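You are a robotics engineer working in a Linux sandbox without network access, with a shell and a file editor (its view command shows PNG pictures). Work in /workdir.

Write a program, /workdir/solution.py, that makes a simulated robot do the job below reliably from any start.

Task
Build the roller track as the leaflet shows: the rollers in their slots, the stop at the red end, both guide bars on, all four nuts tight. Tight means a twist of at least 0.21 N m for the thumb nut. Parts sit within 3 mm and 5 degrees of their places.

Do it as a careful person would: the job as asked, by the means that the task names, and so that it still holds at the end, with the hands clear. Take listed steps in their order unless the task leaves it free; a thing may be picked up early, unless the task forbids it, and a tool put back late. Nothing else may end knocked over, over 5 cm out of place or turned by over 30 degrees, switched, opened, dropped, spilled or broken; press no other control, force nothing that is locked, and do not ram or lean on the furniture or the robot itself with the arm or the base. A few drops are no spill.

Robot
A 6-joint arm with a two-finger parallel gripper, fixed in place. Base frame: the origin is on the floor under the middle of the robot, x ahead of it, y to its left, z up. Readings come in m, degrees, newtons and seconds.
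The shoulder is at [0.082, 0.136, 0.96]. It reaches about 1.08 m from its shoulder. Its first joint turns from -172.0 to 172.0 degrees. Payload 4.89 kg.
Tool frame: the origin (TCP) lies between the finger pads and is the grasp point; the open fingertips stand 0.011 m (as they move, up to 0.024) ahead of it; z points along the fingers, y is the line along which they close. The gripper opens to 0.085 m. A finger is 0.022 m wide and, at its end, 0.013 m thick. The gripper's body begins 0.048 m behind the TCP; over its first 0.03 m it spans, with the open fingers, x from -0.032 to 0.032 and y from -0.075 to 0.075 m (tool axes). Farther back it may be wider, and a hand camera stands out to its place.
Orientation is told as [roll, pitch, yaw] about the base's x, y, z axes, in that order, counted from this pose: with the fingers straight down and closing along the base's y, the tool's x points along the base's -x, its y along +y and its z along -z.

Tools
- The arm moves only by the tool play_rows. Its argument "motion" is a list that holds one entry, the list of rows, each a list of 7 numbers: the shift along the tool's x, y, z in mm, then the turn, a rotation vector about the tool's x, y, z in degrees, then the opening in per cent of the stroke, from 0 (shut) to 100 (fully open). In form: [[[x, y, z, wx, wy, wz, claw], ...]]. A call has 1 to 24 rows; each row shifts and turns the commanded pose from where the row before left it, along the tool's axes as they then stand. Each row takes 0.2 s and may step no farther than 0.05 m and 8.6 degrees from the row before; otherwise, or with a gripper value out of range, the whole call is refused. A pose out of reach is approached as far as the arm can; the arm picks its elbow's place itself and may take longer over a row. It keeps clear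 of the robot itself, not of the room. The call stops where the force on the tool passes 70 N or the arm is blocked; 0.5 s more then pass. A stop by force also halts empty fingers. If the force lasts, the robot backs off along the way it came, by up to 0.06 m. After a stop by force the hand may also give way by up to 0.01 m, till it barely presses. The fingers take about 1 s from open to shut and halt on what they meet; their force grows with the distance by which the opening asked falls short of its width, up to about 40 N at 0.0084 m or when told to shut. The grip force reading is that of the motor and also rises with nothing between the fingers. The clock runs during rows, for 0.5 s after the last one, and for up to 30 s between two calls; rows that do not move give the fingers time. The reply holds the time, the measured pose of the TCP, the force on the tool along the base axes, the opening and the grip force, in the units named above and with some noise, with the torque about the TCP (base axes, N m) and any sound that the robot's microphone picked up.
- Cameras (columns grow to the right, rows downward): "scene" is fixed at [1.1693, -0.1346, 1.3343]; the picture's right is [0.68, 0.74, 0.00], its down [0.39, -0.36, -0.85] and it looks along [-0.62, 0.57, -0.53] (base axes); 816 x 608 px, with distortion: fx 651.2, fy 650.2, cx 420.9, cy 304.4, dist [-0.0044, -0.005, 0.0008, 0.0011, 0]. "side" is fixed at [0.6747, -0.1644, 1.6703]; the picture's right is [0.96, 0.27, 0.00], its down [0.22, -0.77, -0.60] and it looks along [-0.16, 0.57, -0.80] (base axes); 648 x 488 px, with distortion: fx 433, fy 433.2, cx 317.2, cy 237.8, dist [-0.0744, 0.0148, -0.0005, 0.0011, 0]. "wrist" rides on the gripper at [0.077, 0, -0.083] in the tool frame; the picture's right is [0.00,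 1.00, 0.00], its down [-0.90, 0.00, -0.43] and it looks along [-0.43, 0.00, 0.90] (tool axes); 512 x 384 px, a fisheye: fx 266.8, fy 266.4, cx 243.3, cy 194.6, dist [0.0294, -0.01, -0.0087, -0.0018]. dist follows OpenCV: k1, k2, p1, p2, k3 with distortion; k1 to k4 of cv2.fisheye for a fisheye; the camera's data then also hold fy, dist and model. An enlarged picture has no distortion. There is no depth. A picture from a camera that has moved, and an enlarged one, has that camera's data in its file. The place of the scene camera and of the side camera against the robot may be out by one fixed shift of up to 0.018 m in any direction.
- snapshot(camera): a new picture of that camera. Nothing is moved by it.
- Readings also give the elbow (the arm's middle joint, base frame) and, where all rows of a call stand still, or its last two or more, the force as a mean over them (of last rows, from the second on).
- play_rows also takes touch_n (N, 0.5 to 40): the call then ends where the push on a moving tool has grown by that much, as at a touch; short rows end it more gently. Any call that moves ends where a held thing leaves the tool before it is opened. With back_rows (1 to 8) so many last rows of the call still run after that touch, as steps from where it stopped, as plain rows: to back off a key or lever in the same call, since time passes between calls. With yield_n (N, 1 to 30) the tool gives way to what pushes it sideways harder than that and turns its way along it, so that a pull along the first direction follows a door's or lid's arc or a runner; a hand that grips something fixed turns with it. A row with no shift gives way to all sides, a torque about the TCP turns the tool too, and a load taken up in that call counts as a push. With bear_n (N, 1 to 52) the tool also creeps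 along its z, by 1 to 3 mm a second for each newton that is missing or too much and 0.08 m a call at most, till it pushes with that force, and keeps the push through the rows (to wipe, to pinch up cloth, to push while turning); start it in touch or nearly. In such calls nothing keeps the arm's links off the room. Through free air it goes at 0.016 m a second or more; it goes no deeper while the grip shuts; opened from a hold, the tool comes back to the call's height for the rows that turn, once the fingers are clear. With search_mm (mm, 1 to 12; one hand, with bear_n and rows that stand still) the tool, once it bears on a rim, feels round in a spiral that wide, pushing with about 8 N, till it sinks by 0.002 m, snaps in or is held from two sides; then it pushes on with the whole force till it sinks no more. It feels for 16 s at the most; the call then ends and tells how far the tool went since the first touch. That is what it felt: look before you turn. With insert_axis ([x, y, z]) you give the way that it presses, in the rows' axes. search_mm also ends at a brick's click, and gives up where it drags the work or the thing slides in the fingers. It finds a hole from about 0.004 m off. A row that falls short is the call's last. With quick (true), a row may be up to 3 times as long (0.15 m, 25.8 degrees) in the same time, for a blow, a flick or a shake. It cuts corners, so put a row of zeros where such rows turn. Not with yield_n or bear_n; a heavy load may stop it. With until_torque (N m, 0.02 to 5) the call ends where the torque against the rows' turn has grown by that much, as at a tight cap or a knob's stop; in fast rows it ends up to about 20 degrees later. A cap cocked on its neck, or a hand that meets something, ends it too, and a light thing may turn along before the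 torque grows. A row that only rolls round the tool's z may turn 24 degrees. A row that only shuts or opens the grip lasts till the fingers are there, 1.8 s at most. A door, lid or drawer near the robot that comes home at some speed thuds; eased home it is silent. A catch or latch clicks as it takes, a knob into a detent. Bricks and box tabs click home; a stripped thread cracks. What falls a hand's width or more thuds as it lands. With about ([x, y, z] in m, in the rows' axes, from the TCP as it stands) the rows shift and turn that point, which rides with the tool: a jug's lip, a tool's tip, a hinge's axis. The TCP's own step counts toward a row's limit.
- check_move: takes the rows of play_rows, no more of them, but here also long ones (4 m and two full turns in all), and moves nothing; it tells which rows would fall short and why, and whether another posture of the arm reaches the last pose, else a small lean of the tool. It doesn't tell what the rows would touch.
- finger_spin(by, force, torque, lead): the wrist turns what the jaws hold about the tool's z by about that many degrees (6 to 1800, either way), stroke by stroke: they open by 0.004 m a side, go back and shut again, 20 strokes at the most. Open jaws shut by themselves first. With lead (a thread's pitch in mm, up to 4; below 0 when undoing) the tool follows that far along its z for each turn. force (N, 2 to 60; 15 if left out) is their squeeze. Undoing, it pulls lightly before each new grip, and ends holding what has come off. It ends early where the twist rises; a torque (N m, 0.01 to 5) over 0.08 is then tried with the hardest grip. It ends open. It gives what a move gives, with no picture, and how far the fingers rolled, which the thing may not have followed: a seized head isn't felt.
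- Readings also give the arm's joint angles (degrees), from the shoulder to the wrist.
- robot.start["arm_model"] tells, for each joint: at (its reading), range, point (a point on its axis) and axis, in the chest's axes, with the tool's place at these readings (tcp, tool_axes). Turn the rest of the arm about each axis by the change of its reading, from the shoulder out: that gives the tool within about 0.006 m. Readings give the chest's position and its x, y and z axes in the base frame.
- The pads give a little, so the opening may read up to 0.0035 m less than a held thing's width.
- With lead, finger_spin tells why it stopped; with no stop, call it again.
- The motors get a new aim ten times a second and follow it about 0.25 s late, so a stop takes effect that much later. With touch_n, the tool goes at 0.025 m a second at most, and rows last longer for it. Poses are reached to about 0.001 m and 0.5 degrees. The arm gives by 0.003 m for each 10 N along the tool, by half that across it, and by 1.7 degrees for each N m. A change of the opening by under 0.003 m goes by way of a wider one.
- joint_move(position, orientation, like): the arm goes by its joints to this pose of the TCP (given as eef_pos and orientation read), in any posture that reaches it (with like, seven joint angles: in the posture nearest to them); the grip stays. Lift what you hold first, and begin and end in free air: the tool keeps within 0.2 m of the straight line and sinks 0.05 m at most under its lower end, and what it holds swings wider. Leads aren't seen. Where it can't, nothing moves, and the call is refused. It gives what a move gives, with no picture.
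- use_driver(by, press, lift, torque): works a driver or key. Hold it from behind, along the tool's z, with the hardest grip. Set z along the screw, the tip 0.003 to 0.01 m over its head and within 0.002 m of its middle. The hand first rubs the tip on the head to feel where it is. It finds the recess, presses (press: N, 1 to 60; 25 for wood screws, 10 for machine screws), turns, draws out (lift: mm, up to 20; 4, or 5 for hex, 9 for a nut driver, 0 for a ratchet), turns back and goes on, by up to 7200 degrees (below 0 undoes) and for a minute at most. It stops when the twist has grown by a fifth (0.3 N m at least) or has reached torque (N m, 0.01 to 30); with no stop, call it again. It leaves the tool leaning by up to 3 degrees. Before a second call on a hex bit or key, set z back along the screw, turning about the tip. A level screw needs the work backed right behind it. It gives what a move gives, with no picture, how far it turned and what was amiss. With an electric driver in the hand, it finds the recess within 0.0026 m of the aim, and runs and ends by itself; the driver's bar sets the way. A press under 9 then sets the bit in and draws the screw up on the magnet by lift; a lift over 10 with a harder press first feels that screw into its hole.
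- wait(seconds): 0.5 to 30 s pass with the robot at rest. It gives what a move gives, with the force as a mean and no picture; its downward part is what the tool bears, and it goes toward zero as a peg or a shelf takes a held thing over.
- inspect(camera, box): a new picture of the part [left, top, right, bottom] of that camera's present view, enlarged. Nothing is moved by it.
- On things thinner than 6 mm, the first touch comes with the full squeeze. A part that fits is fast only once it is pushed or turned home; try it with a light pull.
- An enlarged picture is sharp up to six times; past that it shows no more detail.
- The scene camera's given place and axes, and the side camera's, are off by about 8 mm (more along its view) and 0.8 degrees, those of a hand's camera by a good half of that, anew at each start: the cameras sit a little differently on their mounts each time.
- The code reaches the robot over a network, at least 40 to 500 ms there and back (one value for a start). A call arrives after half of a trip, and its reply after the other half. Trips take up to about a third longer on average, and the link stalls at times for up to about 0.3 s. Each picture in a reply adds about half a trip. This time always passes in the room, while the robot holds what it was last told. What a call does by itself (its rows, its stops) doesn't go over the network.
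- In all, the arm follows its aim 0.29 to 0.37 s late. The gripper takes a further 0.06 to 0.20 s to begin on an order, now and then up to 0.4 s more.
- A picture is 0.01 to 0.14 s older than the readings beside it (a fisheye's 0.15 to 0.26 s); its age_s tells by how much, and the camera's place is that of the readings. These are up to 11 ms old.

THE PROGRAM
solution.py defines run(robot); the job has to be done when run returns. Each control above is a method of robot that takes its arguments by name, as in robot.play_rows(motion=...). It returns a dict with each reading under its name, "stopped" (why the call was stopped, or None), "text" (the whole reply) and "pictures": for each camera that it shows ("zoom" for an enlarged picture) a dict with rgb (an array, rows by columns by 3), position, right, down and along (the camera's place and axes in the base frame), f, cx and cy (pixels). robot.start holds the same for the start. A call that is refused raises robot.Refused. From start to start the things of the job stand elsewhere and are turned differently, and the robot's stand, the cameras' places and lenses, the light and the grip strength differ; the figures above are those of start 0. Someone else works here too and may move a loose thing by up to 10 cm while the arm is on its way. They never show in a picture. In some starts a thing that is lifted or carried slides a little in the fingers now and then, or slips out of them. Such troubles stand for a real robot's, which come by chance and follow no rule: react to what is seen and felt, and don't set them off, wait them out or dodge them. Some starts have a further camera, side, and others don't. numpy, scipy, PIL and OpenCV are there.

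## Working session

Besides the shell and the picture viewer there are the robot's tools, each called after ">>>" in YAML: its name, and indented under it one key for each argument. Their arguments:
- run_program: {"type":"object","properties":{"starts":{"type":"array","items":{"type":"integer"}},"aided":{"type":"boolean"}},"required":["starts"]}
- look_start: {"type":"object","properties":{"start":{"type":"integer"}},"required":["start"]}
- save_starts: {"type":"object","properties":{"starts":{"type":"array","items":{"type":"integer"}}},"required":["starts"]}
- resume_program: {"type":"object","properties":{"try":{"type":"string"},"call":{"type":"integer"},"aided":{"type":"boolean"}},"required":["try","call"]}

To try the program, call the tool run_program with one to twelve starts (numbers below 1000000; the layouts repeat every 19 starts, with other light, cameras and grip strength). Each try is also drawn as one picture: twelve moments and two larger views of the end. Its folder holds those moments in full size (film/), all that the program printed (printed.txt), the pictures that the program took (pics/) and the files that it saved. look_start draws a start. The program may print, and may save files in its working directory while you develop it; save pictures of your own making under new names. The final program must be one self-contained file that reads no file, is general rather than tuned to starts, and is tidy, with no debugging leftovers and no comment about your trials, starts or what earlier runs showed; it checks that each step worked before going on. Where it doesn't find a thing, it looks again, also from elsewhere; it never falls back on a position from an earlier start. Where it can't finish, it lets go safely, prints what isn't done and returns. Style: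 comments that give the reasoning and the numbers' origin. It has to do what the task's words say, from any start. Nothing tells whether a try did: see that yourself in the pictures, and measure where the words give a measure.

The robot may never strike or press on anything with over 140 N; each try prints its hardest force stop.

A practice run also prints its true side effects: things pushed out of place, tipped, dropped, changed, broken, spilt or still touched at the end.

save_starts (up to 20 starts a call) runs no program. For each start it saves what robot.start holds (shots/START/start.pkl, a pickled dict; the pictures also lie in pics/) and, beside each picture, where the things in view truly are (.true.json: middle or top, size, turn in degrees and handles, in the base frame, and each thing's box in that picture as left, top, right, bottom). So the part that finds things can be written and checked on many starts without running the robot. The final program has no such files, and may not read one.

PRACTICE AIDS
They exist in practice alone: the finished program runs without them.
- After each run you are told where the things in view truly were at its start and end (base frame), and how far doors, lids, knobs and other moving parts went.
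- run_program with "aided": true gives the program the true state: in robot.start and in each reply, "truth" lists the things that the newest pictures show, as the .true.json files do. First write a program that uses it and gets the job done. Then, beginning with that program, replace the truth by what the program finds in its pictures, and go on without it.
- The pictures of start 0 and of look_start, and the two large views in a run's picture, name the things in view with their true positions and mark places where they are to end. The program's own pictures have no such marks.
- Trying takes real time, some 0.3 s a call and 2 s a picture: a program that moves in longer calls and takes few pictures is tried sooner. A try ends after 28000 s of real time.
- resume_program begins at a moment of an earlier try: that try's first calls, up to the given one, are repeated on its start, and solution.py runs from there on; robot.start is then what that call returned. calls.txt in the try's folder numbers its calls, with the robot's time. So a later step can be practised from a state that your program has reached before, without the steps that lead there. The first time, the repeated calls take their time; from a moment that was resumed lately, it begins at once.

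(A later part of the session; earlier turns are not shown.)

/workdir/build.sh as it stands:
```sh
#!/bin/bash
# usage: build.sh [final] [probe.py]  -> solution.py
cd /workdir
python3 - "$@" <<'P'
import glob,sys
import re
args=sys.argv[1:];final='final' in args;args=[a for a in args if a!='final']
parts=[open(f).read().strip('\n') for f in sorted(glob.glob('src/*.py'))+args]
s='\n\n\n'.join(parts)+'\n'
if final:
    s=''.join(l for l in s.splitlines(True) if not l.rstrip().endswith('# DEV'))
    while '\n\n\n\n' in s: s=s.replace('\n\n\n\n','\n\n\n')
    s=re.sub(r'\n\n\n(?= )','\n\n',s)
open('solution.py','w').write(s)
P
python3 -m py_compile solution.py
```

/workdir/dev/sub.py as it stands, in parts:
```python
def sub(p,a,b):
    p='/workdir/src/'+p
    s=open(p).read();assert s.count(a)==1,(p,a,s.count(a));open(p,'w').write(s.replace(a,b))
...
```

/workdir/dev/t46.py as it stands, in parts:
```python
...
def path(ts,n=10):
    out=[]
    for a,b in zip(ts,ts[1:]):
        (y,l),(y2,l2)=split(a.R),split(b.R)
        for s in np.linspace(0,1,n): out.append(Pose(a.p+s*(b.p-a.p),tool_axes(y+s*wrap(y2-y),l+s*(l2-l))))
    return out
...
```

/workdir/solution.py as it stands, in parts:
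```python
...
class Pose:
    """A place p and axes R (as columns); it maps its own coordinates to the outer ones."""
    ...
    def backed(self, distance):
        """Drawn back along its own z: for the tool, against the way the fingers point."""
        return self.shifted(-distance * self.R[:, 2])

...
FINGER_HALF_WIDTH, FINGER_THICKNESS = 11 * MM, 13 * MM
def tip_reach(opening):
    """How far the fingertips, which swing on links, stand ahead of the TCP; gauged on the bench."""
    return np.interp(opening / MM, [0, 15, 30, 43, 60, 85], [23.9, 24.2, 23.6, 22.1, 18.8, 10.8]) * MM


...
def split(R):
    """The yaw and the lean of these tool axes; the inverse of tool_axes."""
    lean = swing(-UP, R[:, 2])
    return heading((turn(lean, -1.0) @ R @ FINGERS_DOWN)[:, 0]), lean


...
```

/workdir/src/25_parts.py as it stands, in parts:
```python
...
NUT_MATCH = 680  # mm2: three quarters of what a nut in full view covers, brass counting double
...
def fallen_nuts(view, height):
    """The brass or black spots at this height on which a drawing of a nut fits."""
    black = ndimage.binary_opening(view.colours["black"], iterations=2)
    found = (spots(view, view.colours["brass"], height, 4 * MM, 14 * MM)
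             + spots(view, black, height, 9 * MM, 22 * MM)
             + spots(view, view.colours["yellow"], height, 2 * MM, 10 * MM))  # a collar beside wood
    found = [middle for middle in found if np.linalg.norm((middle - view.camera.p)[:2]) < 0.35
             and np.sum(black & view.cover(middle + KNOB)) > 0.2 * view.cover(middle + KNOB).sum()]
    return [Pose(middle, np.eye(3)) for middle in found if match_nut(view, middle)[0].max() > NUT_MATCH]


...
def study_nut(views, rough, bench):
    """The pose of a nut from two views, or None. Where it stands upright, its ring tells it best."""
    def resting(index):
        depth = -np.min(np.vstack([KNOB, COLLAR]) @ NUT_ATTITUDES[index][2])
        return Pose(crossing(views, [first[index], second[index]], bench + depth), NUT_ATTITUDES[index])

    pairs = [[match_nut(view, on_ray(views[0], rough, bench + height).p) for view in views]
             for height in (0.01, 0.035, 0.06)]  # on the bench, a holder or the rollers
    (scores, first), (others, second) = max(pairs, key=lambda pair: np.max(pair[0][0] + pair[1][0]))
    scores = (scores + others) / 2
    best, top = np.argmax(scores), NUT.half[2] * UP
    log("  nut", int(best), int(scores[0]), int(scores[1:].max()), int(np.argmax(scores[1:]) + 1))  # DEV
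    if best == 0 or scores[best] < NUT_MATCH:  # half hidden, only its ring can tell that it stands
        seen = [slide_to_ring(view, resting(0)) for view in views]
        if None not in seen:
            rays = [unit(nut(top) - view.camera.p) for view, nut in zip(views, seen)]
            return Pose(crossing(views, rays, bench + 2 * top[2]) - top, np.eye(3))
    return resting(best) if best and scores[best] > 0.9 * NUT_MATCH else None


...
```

View /workdir/view/a.png

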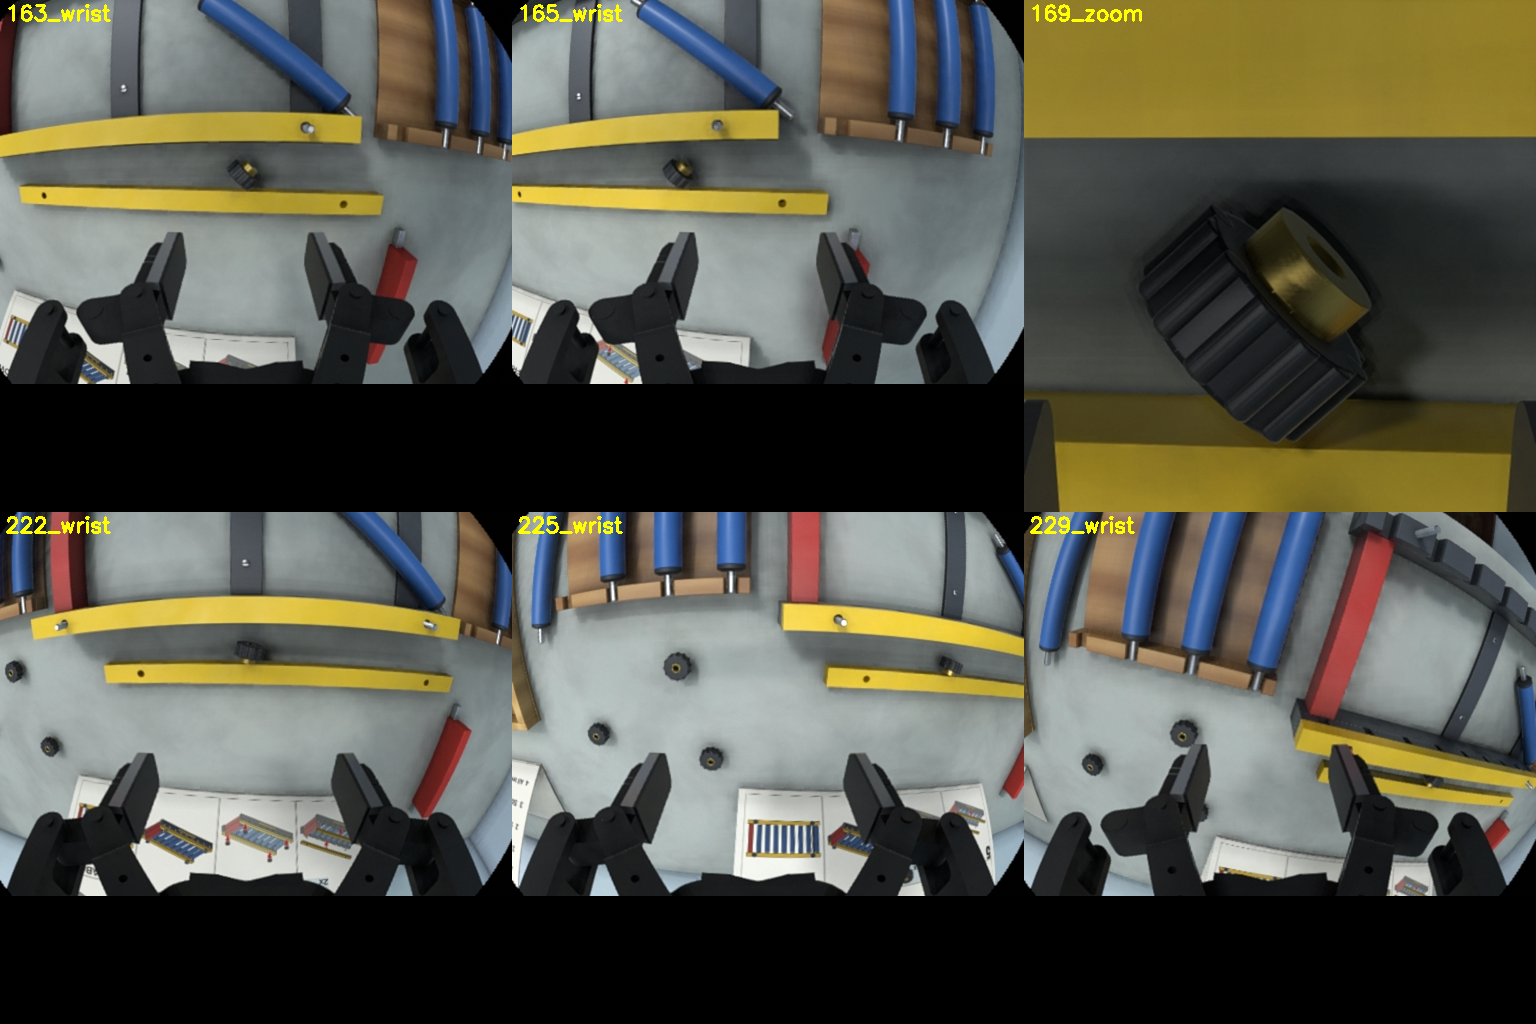

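```bash
cd /workdir && python3 - <<'E'
import sys;sys.path.insert(0,'dev')
from sub import *
sub('25_parts.py','scores[best] > 0.9 * NUT_MATCH else None','scores[best] > 0.95 * NUT_MATCH else None')
sub('25_parts.py','''    found = [middle for middle in found if np.linalg.norm((middle - view.camera.p)[:2]) < 0.35
''','''    # Matching is slow, so it is kept to near spots with some black round them.
    found = [middle for middle in found if np.linalg.norm((middle - view.camera.p)[:2]) < 0.35
''')
E
./build.sh final && wc -l solution.py && awk 'length>106{print FILENAME": "FNR": "length}' solution.py; python3 dev/unused.py; grep -n -i -E "DEV|\blog\(|show\(|pickle|truth|open\(|trial|start [0-9]|earlier|run [0-9]" solution.py | grep -v "np.log"; python3 -m pyflakes solution.py 2>/dev/null; cp solution.py dev/final_067.py; cp -r src dev/src_067; cat src/30_frame.py | grep -n "#" | head -30; diff <(cat dev/final_051.py) solution.py | grep -c '^[<>]'
```

```text
1954 solution.py
solution.py: 1152: 108
unused globals ['run']
unused attrs []
undefined set()
1:# ---------------------------------------------------------------------------- the frame
5:    mouth = 6 * MM  # half a slot's width at the top of its chamfers
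35:    green = view.rgb[..., 1]  # red is dark in it; yellow must be no lighter than the bench
39:    return np.tanh((outer - inner) / 0.3).sum(axis=1)  # a third lighter counts nearly in full
65:    if contrast < 120:  # half of its edge points
84:    inner, tip, half = 41.9, 9.2, 9.5  # mm; the pads' edges are rounded, so they show smaller
106:    green = cv2.GaussianBlur(view.rgb[..., 1].astype(np.float32), (0, 0), 1.0)  # red is dark here
114:    # A step must stand out from the grain, and from shade, which comes on slowly.
138:            found.append((miss + x[9]) / view.focal[0] * distance / MM)  # blur fattens dark things
141:    # A first guess: the sideways error of the camera that fits all the views at once.
149:    # The mounting is good to about 5 mm and half a degree, which holds it where views don't.
250
```

```bash
cd /workdir && sed -n 1145,1156p solution.py; grep -n "at_height(np.argwhere\|sorted(slides" solution.py | head
```

```text
        rolled = 2 * min(distance, FINGER_HALF_WIDTH - aside * MM)
        yield tool, way * (rolled if kind is ROLLER else distance + PAD_GIVE)
    if kind is not ROLLER:
        return

    def leaned(lean, yaw, point, edge):  # with the fingertips' lower (1) or upper (-1) edge at the point
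        R = tool_axes(heading(way) + yaw, lean_toward(heading(-way), lean))
        return Pose(point + edge * FINGER_HALF_WIDTH * R[:, 0] * np.sign(R[2, 0]), R).backed(tip_reach(0.0))

    # By the wall the hand must lean away: 35 degrees take the plug off it, 50 the camera. Then the
    # lower edge rakes the roller, from as far behind its top as there is room.
    leans = ((35, 0), (50, 180))
704:    for step in sorted(slides, key=lambda step: np.sum(misses(step, 3.0)[:-7] ** 2))[:2]:
1252:        points = scene.at_height(np.argwhere(scene.colours["red"] | scene.colours["yellow"])[:, ::-1],
```

```bash
cd /workdir && python3 - <<'E'
import sys;sys.path.insert(0,'dev')
from sub import *
sub('40_room.py','''        return Pose(point + edge * FINGER_HALF_WIDTH * R[:, 0] * np.sign(R[2, 0]), R).backed(tip_reach(0.0))
''','''        tips = point + edge * FINGER_HALF_WIDTH * R[:, 0] * np.sign(R[2, 0])
        return Pose(tips, R).backed(tip_reach(0.0))
''')
E
./build.sh final && awk 'length>106' solution.py | wc -l; cp solution.py dev/final_067.py; cp src/* dev/src_067/; md5sum solution.py
```

```text
0
d36a77336bec5f6badb482b6327540a2  solution.py
```

>>> run_program:
  starts: [231,232,233,234,235,236,237,238,239,240]
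  aided: false

```text
start 231: the program ran to its end; ended at 1958 s after 998 calls; force stops 0; side effects: none; picture: runs/067_start231/film.png
truly, at the start (base frame, m): track roller middle [0.18, 0.873, 0.752], turned -34.0 degrees; track roller middle [0.198, 0.75, 0.766], turned -45.0 degrees; track roller middle [0.237, 0.711, 0.766], turned -45.0 degrees; track roller middle [0.277, 0.671, 0.766], turned -45.0 degrees; track roller middle [0.693, 0.255, 0.766], turned -37.0 degrees; track roller middle [0.738, 0.221, 0.766], turned -37.0 degrees; track roller middle [0.783, 0.188, 0.766], turned -37.0 degrees; track roller middle [0.827, 0.154, 0.766], turned -37.0 degrees; end stop middle [0.417, 0.849, 0.761], turned 29.0 degrees; guide bar middle [0.655, 0.644, 0.748], turned -41.0 degrees; guide bar middle [0.61, 0.56, 0.748], turned -45.0 degrees; thumb nut middle [0.778, 0.385, 0.749], turned -137.0 degrees; thumb nut middle [0.861, 0.328, 0.749], turned -127.0 degrees; thumb nut middle [0.705, 0.377, 0.749], turned -58.0 degrees; thumb nut middle [0.834, 0.447, 0.749], turned -6.0 degrees
truly, at the end (base frame, m): track roller middle [0.364, 0.606, 0.776], turned -45.0 degrees; track roller middle [0.396, 0.574, 0.776], turned -45.0 degrees; track roller middle [0.427, 0.541, 0.776], turned -45.0 degrees; track roller middle [0.459, 0.509, 0.776], turned -45.0 degrees; track roller middle [0.49, 0.477, 0.776], turned -45.0 degrees; track roller middle [0.522, 0.445, 0.776], turned -45.0 degrees; track roller middle [0.555, 0.414, 0.776], turned -45.0 degrees; track roller middle [0.586, 0.382, 0.776], turned -45.0 degrees; end stop middle [0.619, 0.351, 0.793], turned -45.0 degrees; guide bar middle [0.427, 0.413, 0.793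], turned -45.0 degrees; guide bar middle [0.555, 0.543, 0.793], turned -45.0 degrees; thumb nut middle [0.316, 0.524, 0.81], turned 83.0 degrees; thumb nut middle [0.538, 0.302, 0.81], turned 120.0 degrees; thumb nut middle [0.667, 0.43, 0.81], turned -99.0 degrees; thumb nut middle [0.444, 0.653, 0.81], turned -44.0 degrees; roller holder middle [0.76, 0.205, 0.755], turned -37.0 degrees
Beginning again with the thumb nut: stopped in row 6: the held thing left the tool; the commanded pose is now the measured one

start 232: the program ran to its end; ended at 2032 s after 1036 calls; force stops 0; side effects: none; picture: runs/067_start232/film.png
truly, at the start (base frame, m): track roller middle [0.142, 0.779, 0.766], turned -59.0 degrees; track roller middle [0.171, 0.731, 0.766], turned -59.0 degrees; track roller middle [0.199, 0.683, 0.766], turned -59.0 degrees; track roller middle [0.228, 0.635, 0.766], turned -59.0 degrees; track roller middle [0.6, 0.267, 0.766], turned -45.0 degrees; track roller middle [0.64, 0.228, 0.766], turned -45.0 degrees; track roller middle [0.679, 0.188, 0.766], turned -45.0 degrees; track roller middle [0.719, 0.149, 0.766], turned -45.0 degrees; end stop middle [0.323, 0.849, 0.761], turned 30.0 degrees; guide bar middle [0.649, 0.607, 0.748], turned 138.0 degrees; guide bar middle [0.52, 0.565, 0.748], turned -43.0 degrees; thumb nut middle [0.732, 0.411, 0.749], turned -50.0 degrees; thumb nut middle [0.736, 0.345, 0.749], turned -146.0 degrees; thumb nut middle [0.653, 0.513, 0.749], turned -176.0 degrees; thumb nut middle [0.842, 0.506, 0.749], turned 163.0 degrees; roller holder middle [0.185, 0.707, 0.755], turned -59.0 degrees
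truly, at the end (base frame, m): track roller middle [0.292, 0.604, 0.776], turned -45.0 degrees; track roller middle [0.325, 0.572, 0.776], turned -45.0 degrees; track roller middle [0.357, 0.541, 0.776], turned -45.0 degrees; track roller middle [0.389, 0.51, 0.776], turned -45.0 degrees; track roller middle [0.421, 0.478, 0.776], turned -45.0 degrees; track roller middle [0.452, 0.445, 0.776], turned -45.0 degrees; track roller middle [0.483, 0.414, 0.776], turned -45.0 degrees; track roller middle [0.515, 0.381, 0.776], turned -45.0 degrees; end stop middle [0.547, 0.35, 0.793], turned -45.0 degrees; guide bar middle [0.356, 0.414, 0.793], turned 135.0 degrees; guide bar middle [0.486, 0.542, 0.793], turned -45.0 degrees; thumb nut middle [0.374, 0.653, 0.81], turned -87.0 degrees; thumb nut middle [0.468, 0.302, 0.81], turned 10.0 degrees; thumb nut middle [0.596, 0.43, 0.81], turned 131.0 degrees; thumb nut middle [0.245, 0.524, 0.81], turned 127.0 degrees; roller holder middle [0.659, 0.208, 0.755], turned -45.0 degrees
Beginning again with the thumb nut: it does not go into its place

start 233: the program ran to its end; ended at 1709 s after 889 calls; force stops 0; side effects: none; picture: runs/067_start233/film.png
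truly, at the start (base frame, m): track roller middle [0.039, 0.694, 0.752], turned 126.0 degrees; track roller middle [0.09, 0.596, 0.766], turned -45.0 degrees; track roller middle [0.129, 0.556, 0.766], turned -45.0 degrees; track roller middle [0.169, 0.517, 0.766], turned -45.0 degrees; track roller middle [0.573, 0.134, 0.766], turned -53.0 degrees; track roller middle [0.607, 0.089, 0.766], turned -53.0 degrees; track roller middle [0.641, 0.044, 0.766], turned -53.0 degrees; track roller middle [0.674, 0.0, 0.766], turned -53.0 degrees; end stop middle [0.273, 0.806, 0.761], turned 167.0 degrees; guide bar middle [0.449, 0.553, 0.748], turned -44.0 degrees; guide bar middle [0.421, 0.462, 0.748], turned -45.0 degrees; thumb nut middle [0.708, 0.3, 0.749], turned -27.0 degrees; thumb nut middle [0.728, 0.183, 0.749], turned -90.0 degrees; thumb nut middle [0.632, 0.37, 0.749], turned -68.0 degrees; thumb nut middle [0.777, 0.248, 0.749], turned -88.0 degrees; roller holder middle [0.624, 0.067, 0.755], turned -53.0 degrees
truly, at the end (base frame, m): track roller middle [0.221, 0.462, 0.776], turned 135.0 degrees; track roller middle [0.253, 0.431, 0.776], turned -45.0 degrees; track roller middle [0.286, 0.4, 0.776], turned -45.0 degrees; track roller middle [0.317, 0.367, 0.776], turned -45.0 degrees; track roller middle [0.349, 0.336, 0.776], turned -45.0 degrees; track roller middle [0.381, 0.304, 0.776], turned -45.0 degrees; track roller middle [0.413, 0.272, 0.776], turned -45.0 degrees; track roller middle [0.445, 0.24, 0.776], turned -45.0 degrees; end stop middle [0.477, 0.209, 0.793], turned 135.0 degrees; guide bar middle [0.285, 0.272, 0.793], turned -45.0 degrees; guide bar middle [0.414, 0.401, 0.793], turned -45.0 degrees; thumb nut middle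 [0.303, 0.512, 0.81], turned -70.0 degrees; thumb nut middle [0.397, 0.16, 0.81], turned 156.0 degrees; thumb nut middle [0.526, 0.289, 0.81], turned -107.0 degrees; thumb nut middle [0.174, 0.383, 0.81], turned -132.0 degrees; roller holder middle [0.624, 0.067, 0.755], turned -53.0 degrees

start 234: the program ran to its end; ended at 1694 s after 886 calls; force stops 0; side effects: none; picture: runs/067_start234/film.png
truly, at the start (base frame, m): track roller middle [0.059, 0.68, 0.766], turned -33.0 degrees; track roller middle [0.106, 0.649, 0.766], turned -33.0 degrees; track roller middle [0.153, 0.618, 0.766], turned -33.0 degrees; track roller middle [0.258, 0.552, 0.752], turned -46.0 degrees; track roller middle [0.547, 0.191, 0.766], turned -41.0 degrees; track roller middle [0.589, 0.154, 0.766], turned -41.0 degrees; track roller middle [0.631, 0.117, 0.766], turned -41.0 degrees; track roller middle [0.759, 0.063, 0.752], turned 125.0 degrees; end stop middle [0.291, 0.75, 0.761], turned 36.0 degrees; guide bar middle [0.567, 0.492, 0.748], turned -42.0 degrees; guide bar middle [0.498, 0.455, 0.748], turned -48.0 degrees; thumb nut middle [0.664, 0.274, 0.749], turned -139.0 degrees; thumb nut middle [0.75, 0.229, 0.749], turned -130.0 degrees; thumb nut middle [0.795, 0.278, 0.749], turned -94.0 degrees; thumb nut middle [0.744, 0.326, 0.749], turned -151.0 degrees; roller holder middle [0.61, 0.135, 0.755], turned -41.0 degrees
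truly, at the end (base frame, m): track roller middle [0.257, 0.498, 0.776], turned -45.0 degrees; track roller middle [0.29, 0.467, 0.776], turned -45.0 degrees; track roller middle [0.321, 0.435, 0.776], turned -45.0 degrees; track roller middle [0.353, 0.402, 0.776], turned -45.0 degrees; track roller middle [0.385, 0.372, 0.776], turned -45.0 degrees; track roller middle [0.418, 0.339, 0.776], turned -45.0 degrees; track roller middle [0.449, 0.308, 0.776], turned -45.0 degrees; track roller middle [0.481, 0.276, 0.776], turned 135.0 degrees; end stop middle [0.513, 0.245, 0.793], turned -45.0 degrees; guide bar middle [0.321, 0.308, 0.793], turned -45.0 degrees; guide bar middle [0.45, 0.436, 0.793], turned -45.0 degrees; thumb nut middle [0.561, 0.324, 0.81], turned 137.0 degrees; thumb nut middle [0.432, 0.196, 0.81], turned 115.0 degrees; thumb nut middle [0.21, 0.418, 0.81], turned -135.0 degrees; thumb nut middle [0.338, 0.547, 0.81], turned 168.0 degrees; roller holder middle [0.61, 0.135, 0.755], turned -41.0 degrees

start 235: the program ran to its end; ended at 1809 s after 889 calls; force stops 0; side effects: none; picture: runs/067_start235/film.png
truly, at the start (base frame, m): track roller middle [0.081, 0.816, 0.766], turned -45.0 degrees; track roller middle [0.121, 0.776, 0.766], turned -45.0 degrees; track roller middle [0.16, 0.736, 0.766], turned -45.0 degrees; track roller middle [0.2, 0.697, 0.766], turned -45.0 degrees; track roller middle [0.54, 0.286, 0.766], turned -43.0 degrees; track roller middle [0.581, 0.248, 0.766], turned -43.0 degrees; track roller middle [0.622, 0.209, 0.766], turned -43.0 degrees; track roller middle [0.663, 0.171, 0.766], turned -43.0 degrees; end stop middle [0.291, 0.943, 0.761], turned -59.0 degrees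; guide bar middle [0.538, 0.574, 0.748], turned -44.0 degrees; guide bar middle [0.441, 0.566, 0.748], turned -49.0 degrees; thumb nut middle [0.614, 0.405, 0.749], turned -136.0 degrees; thumb nut middle [0.727, 0.365, 0.749], turned 14.0 degrees; thumb nut middle [0.758, 0.556, 0.749], turned -149.0 degrees; thumb nut middle [0.797, 0.304, 0.749], turned -1.0 degrees; roller holder middle [0.601, 0.229, 0.755], turned -43.0 degrees
truly, at the end (base frame, m): track roller middle [0.222, 0.605, 0.776], turned -45.0 degrees; track roller middle [0.255, 0.574, 0.776], turned -45.0 degrees; track roller middle [0.286, 0.541, 0.776], turned -45.0 degrees; track roller middle [0.318, 0.509, 0.776], turned -45.0 degrees; track roller middle [0.35, 0.478, 0.776], turned -45.0 degrees; track roller middle [0.382, 0.446, 0.776], turned -45.0 degrees; track roller middle [0.413, 0.414, 0.776], turned -45.0 degrees; track roller middle [0.445, 0.382, 0.776], turned -45.0 degrees; end stop middle [0.478, 0.351, 0.793], turned -45.0 degrees; guide bar middle [0.285, 0.414, 0.793], turned -45.0 degrees; guide bar middle [0.413, 0.542, 0.793], turned -45.0 degrees; thumb nut middle [0.526, 0.43, 0.81], turned -173.0 degrees; thumb nut middle [0.397, 0.302, 0.81], turned -98.0 degrees; thumb nut middle [0.303, 0.653, 0.81], turned 174.0 degrees; thumb nut middle [0.174, 0.524, 0.81], turned -43.0 degrees; roller holder middle [0.601, 0.229, 0.755], turned -43.0 degrees

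start 236: the program ran to its end; ended at 1981 s after 982 calls; force stops 0; side effects: none; picture: runs/067_start236/film.png
truly, at the start (base frame, m): track roller middle [0.088, 0.68, 0.766], turned -48.0 degrees; track roller middle [0.126, 0.638, 0.766], turned -48.0 degrees; track roller middle [0.163, 0.597, 0.766], turned -48.0 degrees; track roller middle [0.301, 0.484, 0.757], turned 5.0 degrees; track roller middle [0.538, 0.183, 0.766], turned -46.0 degrees; track roller middle [0.577, 0.143, 0.766], turned -46.0 degrees; track roller middle [0.616, 0.103, 0.766], turned -46.0 degrees; track roller middle [0.713, 0.055, 0.752], turned -57.0 degrees; end stop middle [0.393, 0.775, 0.761], turned -47.0 degrees; guide bar middle [0.521, 0.552, 0.748], turned -50.0 degrees; guide bar middle [0.461, 0.517, 0.748], turned -47.0 degrees; thumb nut middle [0.698, 0.26, 0.749], turned 135.0 degrees; thumb nut middle [0.759, 0.358, 0.749], turned 126.0 degrees; thumb nut middle [0.651, 0.335, 0.749], turned -112.0 degrees; thumb nut middle [0.84, 0.236, 0.749], turned 42.0 degrees; roller holder middle [0.597, 0.123, 0.755], turned -46.0 degrees
truly, at the end (base frame, m): track roller middle [0.258, 0.499, 0.776], turned -45.0 degrees; track roller middle [0.29, 0.466, 0.776], turned -45.0 degrees; track roller middle [0.321, 0.435, 0.776], turned -45.0 degrees; track roller middle [0.354, 0.403, 0.776], turned -45.0 degrees; track roller middle [0.385, 0.371, 0.776], turned -45.0 degrees; track roller middle [0.417, 0.34, 0.776], turned -45.0 degrees; track roller middle [0.449, 0.308, 0.776], turned -45.0 degrees; track roller middle [0.481, 0.277, 0.776], turned -45.0 degrees; end stop middle [0.513, 0.245, 0.793], turned -45.0 degrees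; guide bar middle [0.32, 0.307, 0.793], turned -45.0 degrees; guide bar middle [0.449, 0.437, 0.793], turned -45.0 degrees; thumb nut middle [0.432, 0.196, 0.81], turned 23.0 degrees; thumb nut middle [0.21, 0.418, 0.81], turned 138.0 degrees; thumb nut middle [0.561, 0.324, 0.81], turned -166.0 degrees; thumb nut middle [0.338, 0.547, 0.81], turned -7.0 degrees; roller holder middle [0.597, 0.123, 0.755], turned -46.0 degrees
Beginning again with the thumb nut: stopped in row 9: the held thing left the tool; the commanded pose is now the measured one

start 237: the program ran to its end; ended at 1824 s after 869 calls; force stops 0; side effects: none; picture: runs/067_start237/film.png
truly, at the start (base frame, m): track roller middle [0.219, 0.758, 0.766], turned -40.0 degrees; track roller middle [0.262, 0.722, 0.766], turned -40.0 degrees; track roller middle [0.305, 0.686, 0.766], turned -40.0 degrees; track roller middle [0.348, 0.65, 0.766], turned -40.0 degrees; track roller middle [0.702, 0.274, 0.766], turned -52.0 degrees; track roller middle [0.736, 0.229, 0.766], turned -52.0 degrees; track roller middle [0.77, 0.185, 0.766], turned -52.0 degrees; track roller middle [0.804, 0.141, 0.766], turned -52.0 degrees; end stop middle [0.446, 0.87, 0.761], turned 16.0 degrees; guide bar middle [0.651, 0.644, 0.748], turned -49.0 degrees; guide bar middle [0.629, 0.566, 0.748], turned -47.0 degrees; thumb nut middle [0.842, 0.425, 0.749], turned -112.0 degrees; thumb nut middle [0.897, 0.268, 0.749], turned -56.0 degrees; thumb nut middle [0.791, 0.397, 0.749], turned -42.0 degrees; thumb nut middle [0.931, 0.447, 0.749], turned -36.0 degrees; roller holder middle [0.753, 0.207, 0.755], turned -52.0 degrees
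truly, at the end (base frame, m): track roller middle [0.398, 0.569, 0.776], turned -45.0 degrees; track roller middle [0.431, 0.537, 0.776], turned -45.0 degrees; track roller middle [0.462, 0.505, 0.776], turned -45.0 degrees; track roller middle [0.494, 0.473, 0.776], turned -45.0 degrees; track roller middle [0.526, 0.442, 0.776], turned -45.0 degrees; track roller middle [0.557, 0.41, 0.776], turned -45.0 degrees; track roller middle [0.589, 0.378, 0.776], turned -45.0 degrees; track roller middle [0.621, 0.346, 0.776], turned -45.0 degrees; end stop middle [0.653, 0.314, 0.793], turned -45.0 degrees; guide bar middle [0.461, 0.378, 0.793], turned -45.0 degrees; guide bar middle [0.591, 0.507, 0.793], turned -45.0 degrees; thumb nut middle [0.574, 0.266, 0.81], turned 133.0 degrees; thumb nut middle [0.351, 0.489, 0.81], turned -99.0 degrees; thumb nut middle [0.702, 0.395, 0.81], turned -114.0 degrees; thumb nut middle [0.48, 0.618, 0.81], turned -74.0 degrees; roller holder middle [0.753, 0.207, 0.755], turned -52.0 degrees

start 238: the program ran to its end; ended at 1777 s after 891 calls; force stops 0; side effects: none; picture: runs/067_start238/film.png
truly, at the start (base frame, m): track roller middle [0.115, 0.644, 0.766], turned -50.0 degrees; track roller middle [0.151, 0.601, 0.766], turned -50.0 degrees; track roller middle [0.187, 0.557, 0.766], turned -50.0 degrees; track roller middle [0.222, 0.514, 0.766], turned -50.0 degrees; track roller middle [0.604, 0.123, 0.766], turned -40.0 degrees; track roller middle [0.647, 0.086, 0.766], turned -40.0 degrees; track roller middle [0.69, 0.05, 0.766], turned -40.0 degrees; track roller middle [0.734, -0.049, 0.752], turned -31.0 degrees; end stop middle [0.275, 0.785, 0.761], turned 131.0 degrees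; guide bar middle [0.61, 0.444, 0.748], turned -42.0 degrees; guide bar middle [0.487, 0.471, 0.748], turned -47.0 degrees; thumb nut middle [0.711, 0.249, 0.749], turned -108.0 degrees; thumb nut middle [0.788, 0.181, 0.749], turned 109.0 degrees; thumb nut middle [0.786, 0.401, 0.749], turned 9.0 degrees; thumb nut middle [0.857, 0.137, 0.749], turned 176.0 degrees; roller holder middle [0.169, 0.579, 0.755], turned -50.0 degrees
truly, at the end (base frame, m): track roller middle [0.293, 0.462, 0.776], turned -45.0 degrees; track roller middle [0.326, 0.431, 0.776], turned -45.0 degrees; track roller middle [0.357, 0.399, 0.776], turned -45.0 degrees; track roller middle [0.389, 0.367, 0.776], turned -45.0 degrees; track roller middle [0.42, 0.335, 0.776], turned -45.0 degrees; track roller middle [0.452, 0.303, 0.776], turned -45.0 degrees; track roller middle [0.484, 0.271, 0.776], turned -45.0 degrees; track roller middle [0.516, 0.24, 0.776], turned -45.0 degrees; end stop middle [0.548, 0.208, 0.793], turned 135.0 degrees; guide bar middle [0.357, 0.271, 0.793], turned -45.0 degrees; guide bar middle [0.486, 0.401, 0.793], turned -45.0 degrees; thumb nut middle [0.596, 0.289, 0.81], turned -143.0 degrees; thumb nut middle [0.468, 0.16, 0.81], turned -1.0 degrees; thumb nut middle [0.374, 0.512, 0.81], turned -33.0 degrees; thumb nut middle [0.245, 0.383, 0.81], turned 135.0 degrees; roller holder middle [0.67, 0.063, 0.755], turned -39.0 degrees

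start 239: the program ran to its end; ended at 2029 s after 948 calls; force stops 0; side effects: none; picture: runs/067_start239/film.png
truly, at the start (base frame, m): track roller middle [0.031, 0.817, 0.752], turned -68.0 degrees; track roller middle [0.028, 0.661, 0.766], turned -48.0 degrees; track roller middle [0.066, 0.62, 0.766], turned -48.0 degrees; track roller middle [0.104, 0.579, 0.766], turned -48.0 degrees; track roller middle [0.457, 0.183, 0.766], turned -44.0 degrees; track roller middle [0.498, 0.144, 0.766], turned -44.0 degrees; track roller middle [0.538, 0.105, 0.766], turned -44.0 degrees; track roller middle [0.675, 0.132, 0.752], turned 161.0 degrees; end stop middle [0.258, 0.832, 0.761], turned -80.0 degrees; guide bar middle [0.416, 0.586, 0.748], turned -45.0 degrees; guide bar middle [0.35, 0.576, 0.748], turned -46.0 degrees; thumb nut middle [0.551, 0.334, 0.749], turned -152.0 degrees; thumb nut middle [0.509, 0.31, 0.749], turned -44.0 degrees; thumb nut middle [0.65, 0.26, 0.749], turned 85.0 degrees; thumb nut middle [0.736, 0.313, 0.749], turned 140.0 degrees; roller holder middle [0.518, 0.125, 0.755], turned -44.0 degrees
truly, at the end (base frame, m): track roller middle [0.152, 0.535, 0.776], turned -45.0 degrees; track roller middle [0.183, 0.502, 0.776], turned -45.0 degrees; track roller middle [0.214, 0.47, 0.776], turned -45.0 degrees; track roller middle [0.247, 0.438, 0.776], turned -45.0 degrees; track roller middle [0.279, 0.407, 0.776], turned 135.0 degrees; track roller middle [0.311, 0.375, 0.776], turned -45.0 degrees; track roller middle [0.342, 0.342, 0.776], turned -45.0 degrees; track roller middle [0.375, 0.313, 0.776], turned 135.0 degrees; end stop middle [0.407, 0.279, 0.793], turned -45.0 degrees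; guide bar middle [0.343, 0.472, 0.793], turned -45.0 degrees; guide bar middle [0.214, 0.342, 0.793], turned -45.0 degrees; thumb nut middle [0.455, 0.36, 0.81], turned 170.0 degrees; thumb nut middle [0.104, 0.454, 0.81], turned -84.0 degrees; thumb nut middle [0.326, 0.231, 0.81], turned -28.0 degrees; thumb nut middle [0.232, 0.582, 0.81], turned 101.0 degrees; roller holder middle [0.518, 0.125, 0.755], turned -44.0 degrees
Beginning again with the guide bar: stopped in row 10: the held thing left the tool; the commanded pose is now the measured one

start 240: the program ran to its end; ended at 1765 s after 922 calls; force stops 0; side effects: none; picture: runs/067_start240/film.png
truly, at the start (base frame, m): track roller middle [0.21, 0.781, 0.766], turned -60.0 degrees; track roller middle [0.238, 0.732, 0.766], turned -60.0 degrees; track roller middle [0.266, 0.684, 0.766], turned -60.0 degrees; track roller middle [0.295, 0.636, 0.766], turned -60.0 degrees; track roller middle [0.695, 0.252, 0.766], turned -45.0 degrees; track roller middle [0.735, 0.212, 0.766], turned -45.0 degrees; track roller middle [0.774, 0.172, 0.766], turned -45.0 degrees; track roller middle [0.814, 0.133, 0.766], turned -45.0 degrees; end stop middle [0.449, 0.882, 0.761], turned -85.0 degrees; guide bar middle [0.67, 0.585, 0.748], turned -45.0 degrees; guide bar middle [0.629, 0.548, 0.748], turned -48.0 degrees; thumb nut middle [0.831, 0.401, 0.749], turned -142.0 degrees; thumb nut middle [0.887, 0.285, 0.749], turned -135.0 degrees; thumb nut middle [0.848, 0.338, 0.749], turned -14.0 degrees; thumb nut middle [0.94, 0.522, 0.749], turned -141.0 degrees; roller holder middle [0.755, 0.192, 0.755], turned -45.0 degrees
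truly, at the end (base frame, m): track roller middle [0.4, 0.571, 0.776], turned -45.0 degrees; track roller middle [0.432, 0.538, 0.776], turned -45.0 degrees; track roller middle [0.462, 0.505, 0.776], turned -45.0 degrees; track roller middle [0.494, 0.474, 0.776], turned -45.0 degrees; track roller middle [0.527, 0.442, 0.776], turned -45.0 degrees; track roller middle [0.559, 0.411, 0.776], turned -45.0 degrees; track roller middle [0.59, 0.378, 0.776], turned -45.0 degrees; track roller middle [0.622, 0.347, 0.776], turned -45.0 degrees; end stop middle [0.655, 0.316, 0.793], turned -45.0 degrees; guide bar middle [0.462, 0.377, 0.793], turned -45.0 degrees; guide bar middle [0.592, 0.507, 0.793], turned -45.0 degrees; thumb nut middle [0.702, 0.395, 0.81], turned 178.0 degrees; thumb nut middle [0.351, 0.489, 0.81], turned -179.0 degrees; thumb nut middle [0.574, 0.266, 0.81], turned -131.0 degrees; thumb nut middle [0.48, 0.618, 0.81], turned 174.0 degrees; roller holder middle [0.755, 0.192, 0.755], turned -45.0 degrees
```

```bash
cd /workdir && md5sum solution.py dev/final_067.py && cat > dev/check67.py <<'E'
import numpy as np
D={231:"364 606 396 574 427 541 459 509 490 477 522 445 555 414 586 382 619 351|427 413 555 543|316 524 538 302 667 430 444 653",
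232:"292 604 325 572 357 541 389 510 421 478 452 445 483 414 515 381 547 350|356 414 486 542|374 653 468 302 596 430 245 524",
233:"221 462 253 431 286 400 317 367 349 336 381 304 413 272 445 240 477 209|285 272 414 401|303 512 397 160 526 289 174 383",
234:"257 498 290 467 321 435 353 402 385 372 418 339 449 308 481 276 513 245|321 308 450 436|561 324 432 196 210 418 338 547",
235:"222 605 255 574 286 541 318 509 350 478 382 446 413 414 445 382 478 351|285 414 413 542|526 430 397 302 303 653 174 524",
236:"258 499 290 466 321 435 354 403 385 371 417 340 449 308 481 277 513 245|320 307 449 437|432 196 210 418 561 324 338 547",
237:"398 569 431 537 462 505 494 473 526 442 557 410 589 378 621 346 653 314|461 378 591 507|574 266 351 489 702 395 480 618",
238:"293 462 326 431 357 399 389 367 420 335 452 303 484 271 516 240 548 208|357 271 486 401|596 289 468 160 374 512 245 383",
239:"152 535 183 502 214 470 247 438 279 407 311 375 342 342 375 313 407 279|343 472 214 342|455 360 104 454 326 231 232 582",
240:"400 571 432 538 462 505 494 474 527 442 559 411 590 378 622 347 655 316|462 377 592 507|702 395 351 489 574 266 480 618"}
R=np.array([[1,-1],[1,1]])/2**.5
for s,t in D.items():
    a,b,n=[np.array(x.split(),float).reshape(-1,2) for x in t.split('|')]
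    c=n.mean(0);a,b,n=[(x-c)@R.T for x in (a,b,n)]
    ea=np.hypot(a[:,0]-np.arange(-4,5)*45,a[:,1]);eb=np.hypot(b[:,0],abs(b[:,1])-91);en=np.hypot(abs(n[:,0])-157.5,abs(n[:,1])-91)
    print(s,'rollers %.1f stop %.1f bars %.1f nuts %.1f'%(ea[:8].max(),ea[8],eb.max(),en.max()))
E
python3 dev/check67.py; cat runs/067_start*/printed.txt | grep -c "Not finished"; ls runs/067_start232/film; diff <(sed -n '/def come_down/,/def empty_hand/p;/def turn_until/,/def _view/p;/^TWISTS/p' dev/final_051.py) <(sed -n '/def come_down/,/def empty_hand/p;/def turn_until/,/def _view/p;/^TWISTS/p' solution.py) && echo "tightening code unchanged"
```

```text
d36a77336bec5f6badb482b6327540a2  solution.py
d36a77336bec5f6badb482b6327540a2  dev/final_067.py
231 rollers 1.5 stop 1.1 bars 1.5 nuts 0.5
232 rollers 1.6 stop 1.0 bars 1.2 nuts 0.5
233 rollers 2.1 stop 0.4 bars 0.7 nuts 0.3
234 rollers 1.2 stop 1.1 bars 1.1 nuts 0.5
235 rollers 1.4 stop 1.3 bars 1.4 nuts 0.5
236 rollers 1.2 stop 1.1 bars 1.5 nuts 0.5
237 rollers 1.6 stop 1.3 bars 1.4 nuts 0.5
238 rollers 1.4 stop 0.7 bars 1.1 nuts 0.5
239 rollers 1.7 stop 0.7 bars 1.1 nuts 0.5
240 rollers 1.8 stop 1.6 bars 1.1 nuts 0.5
0
00_0s.png
01_59s.png
02_112s.png
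03_202s.png
04_313s.png
05_479s.png
06_696s.png
07_858s.png
08_1059s.png
09_1377s.png
10_1695s.png
11_2032s.png
tightening code unchanged
```

View /workdir/runs/067_start232/film.png

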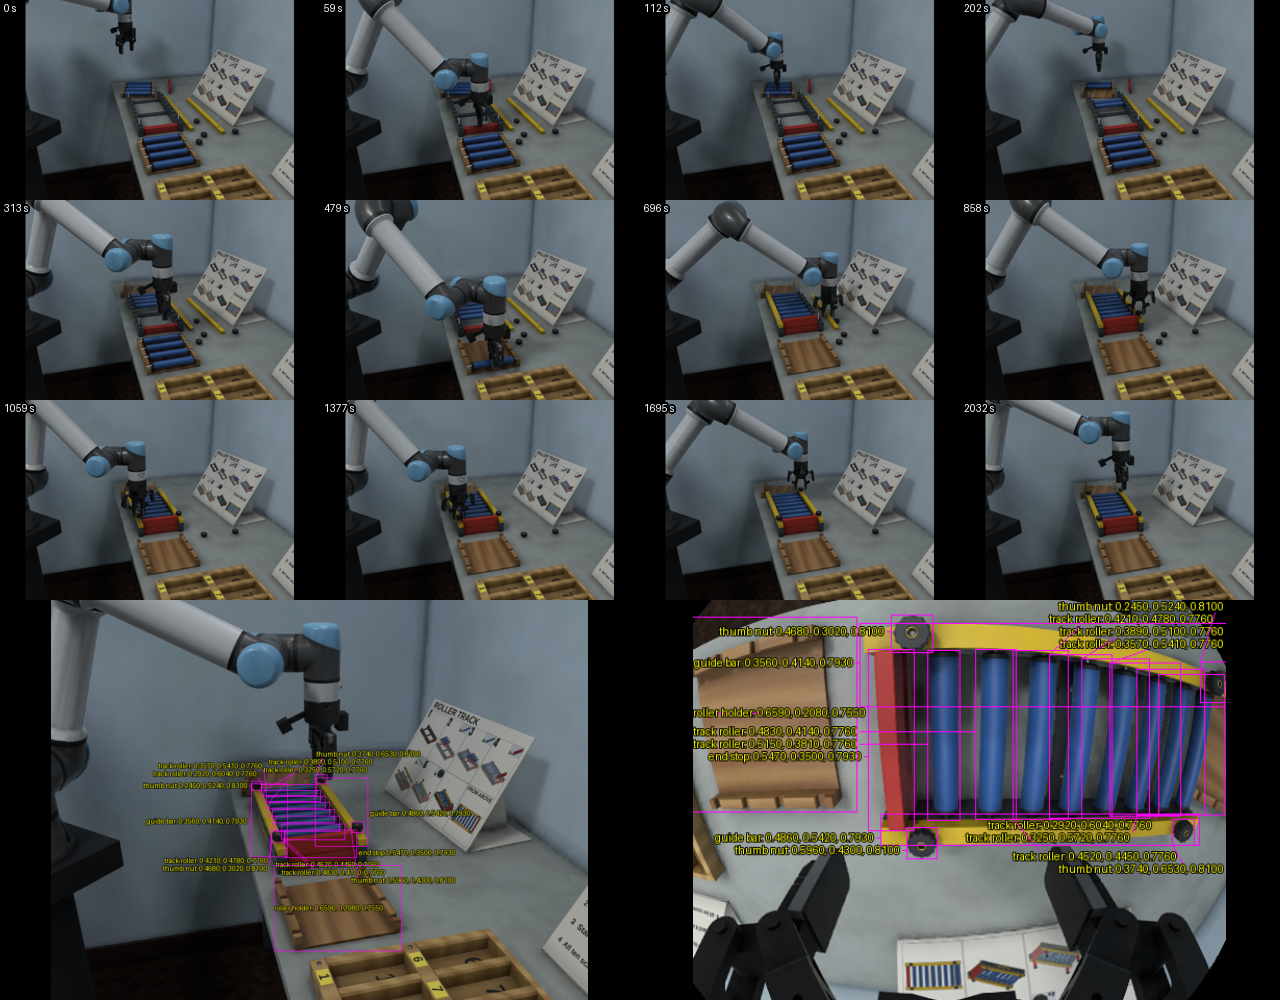

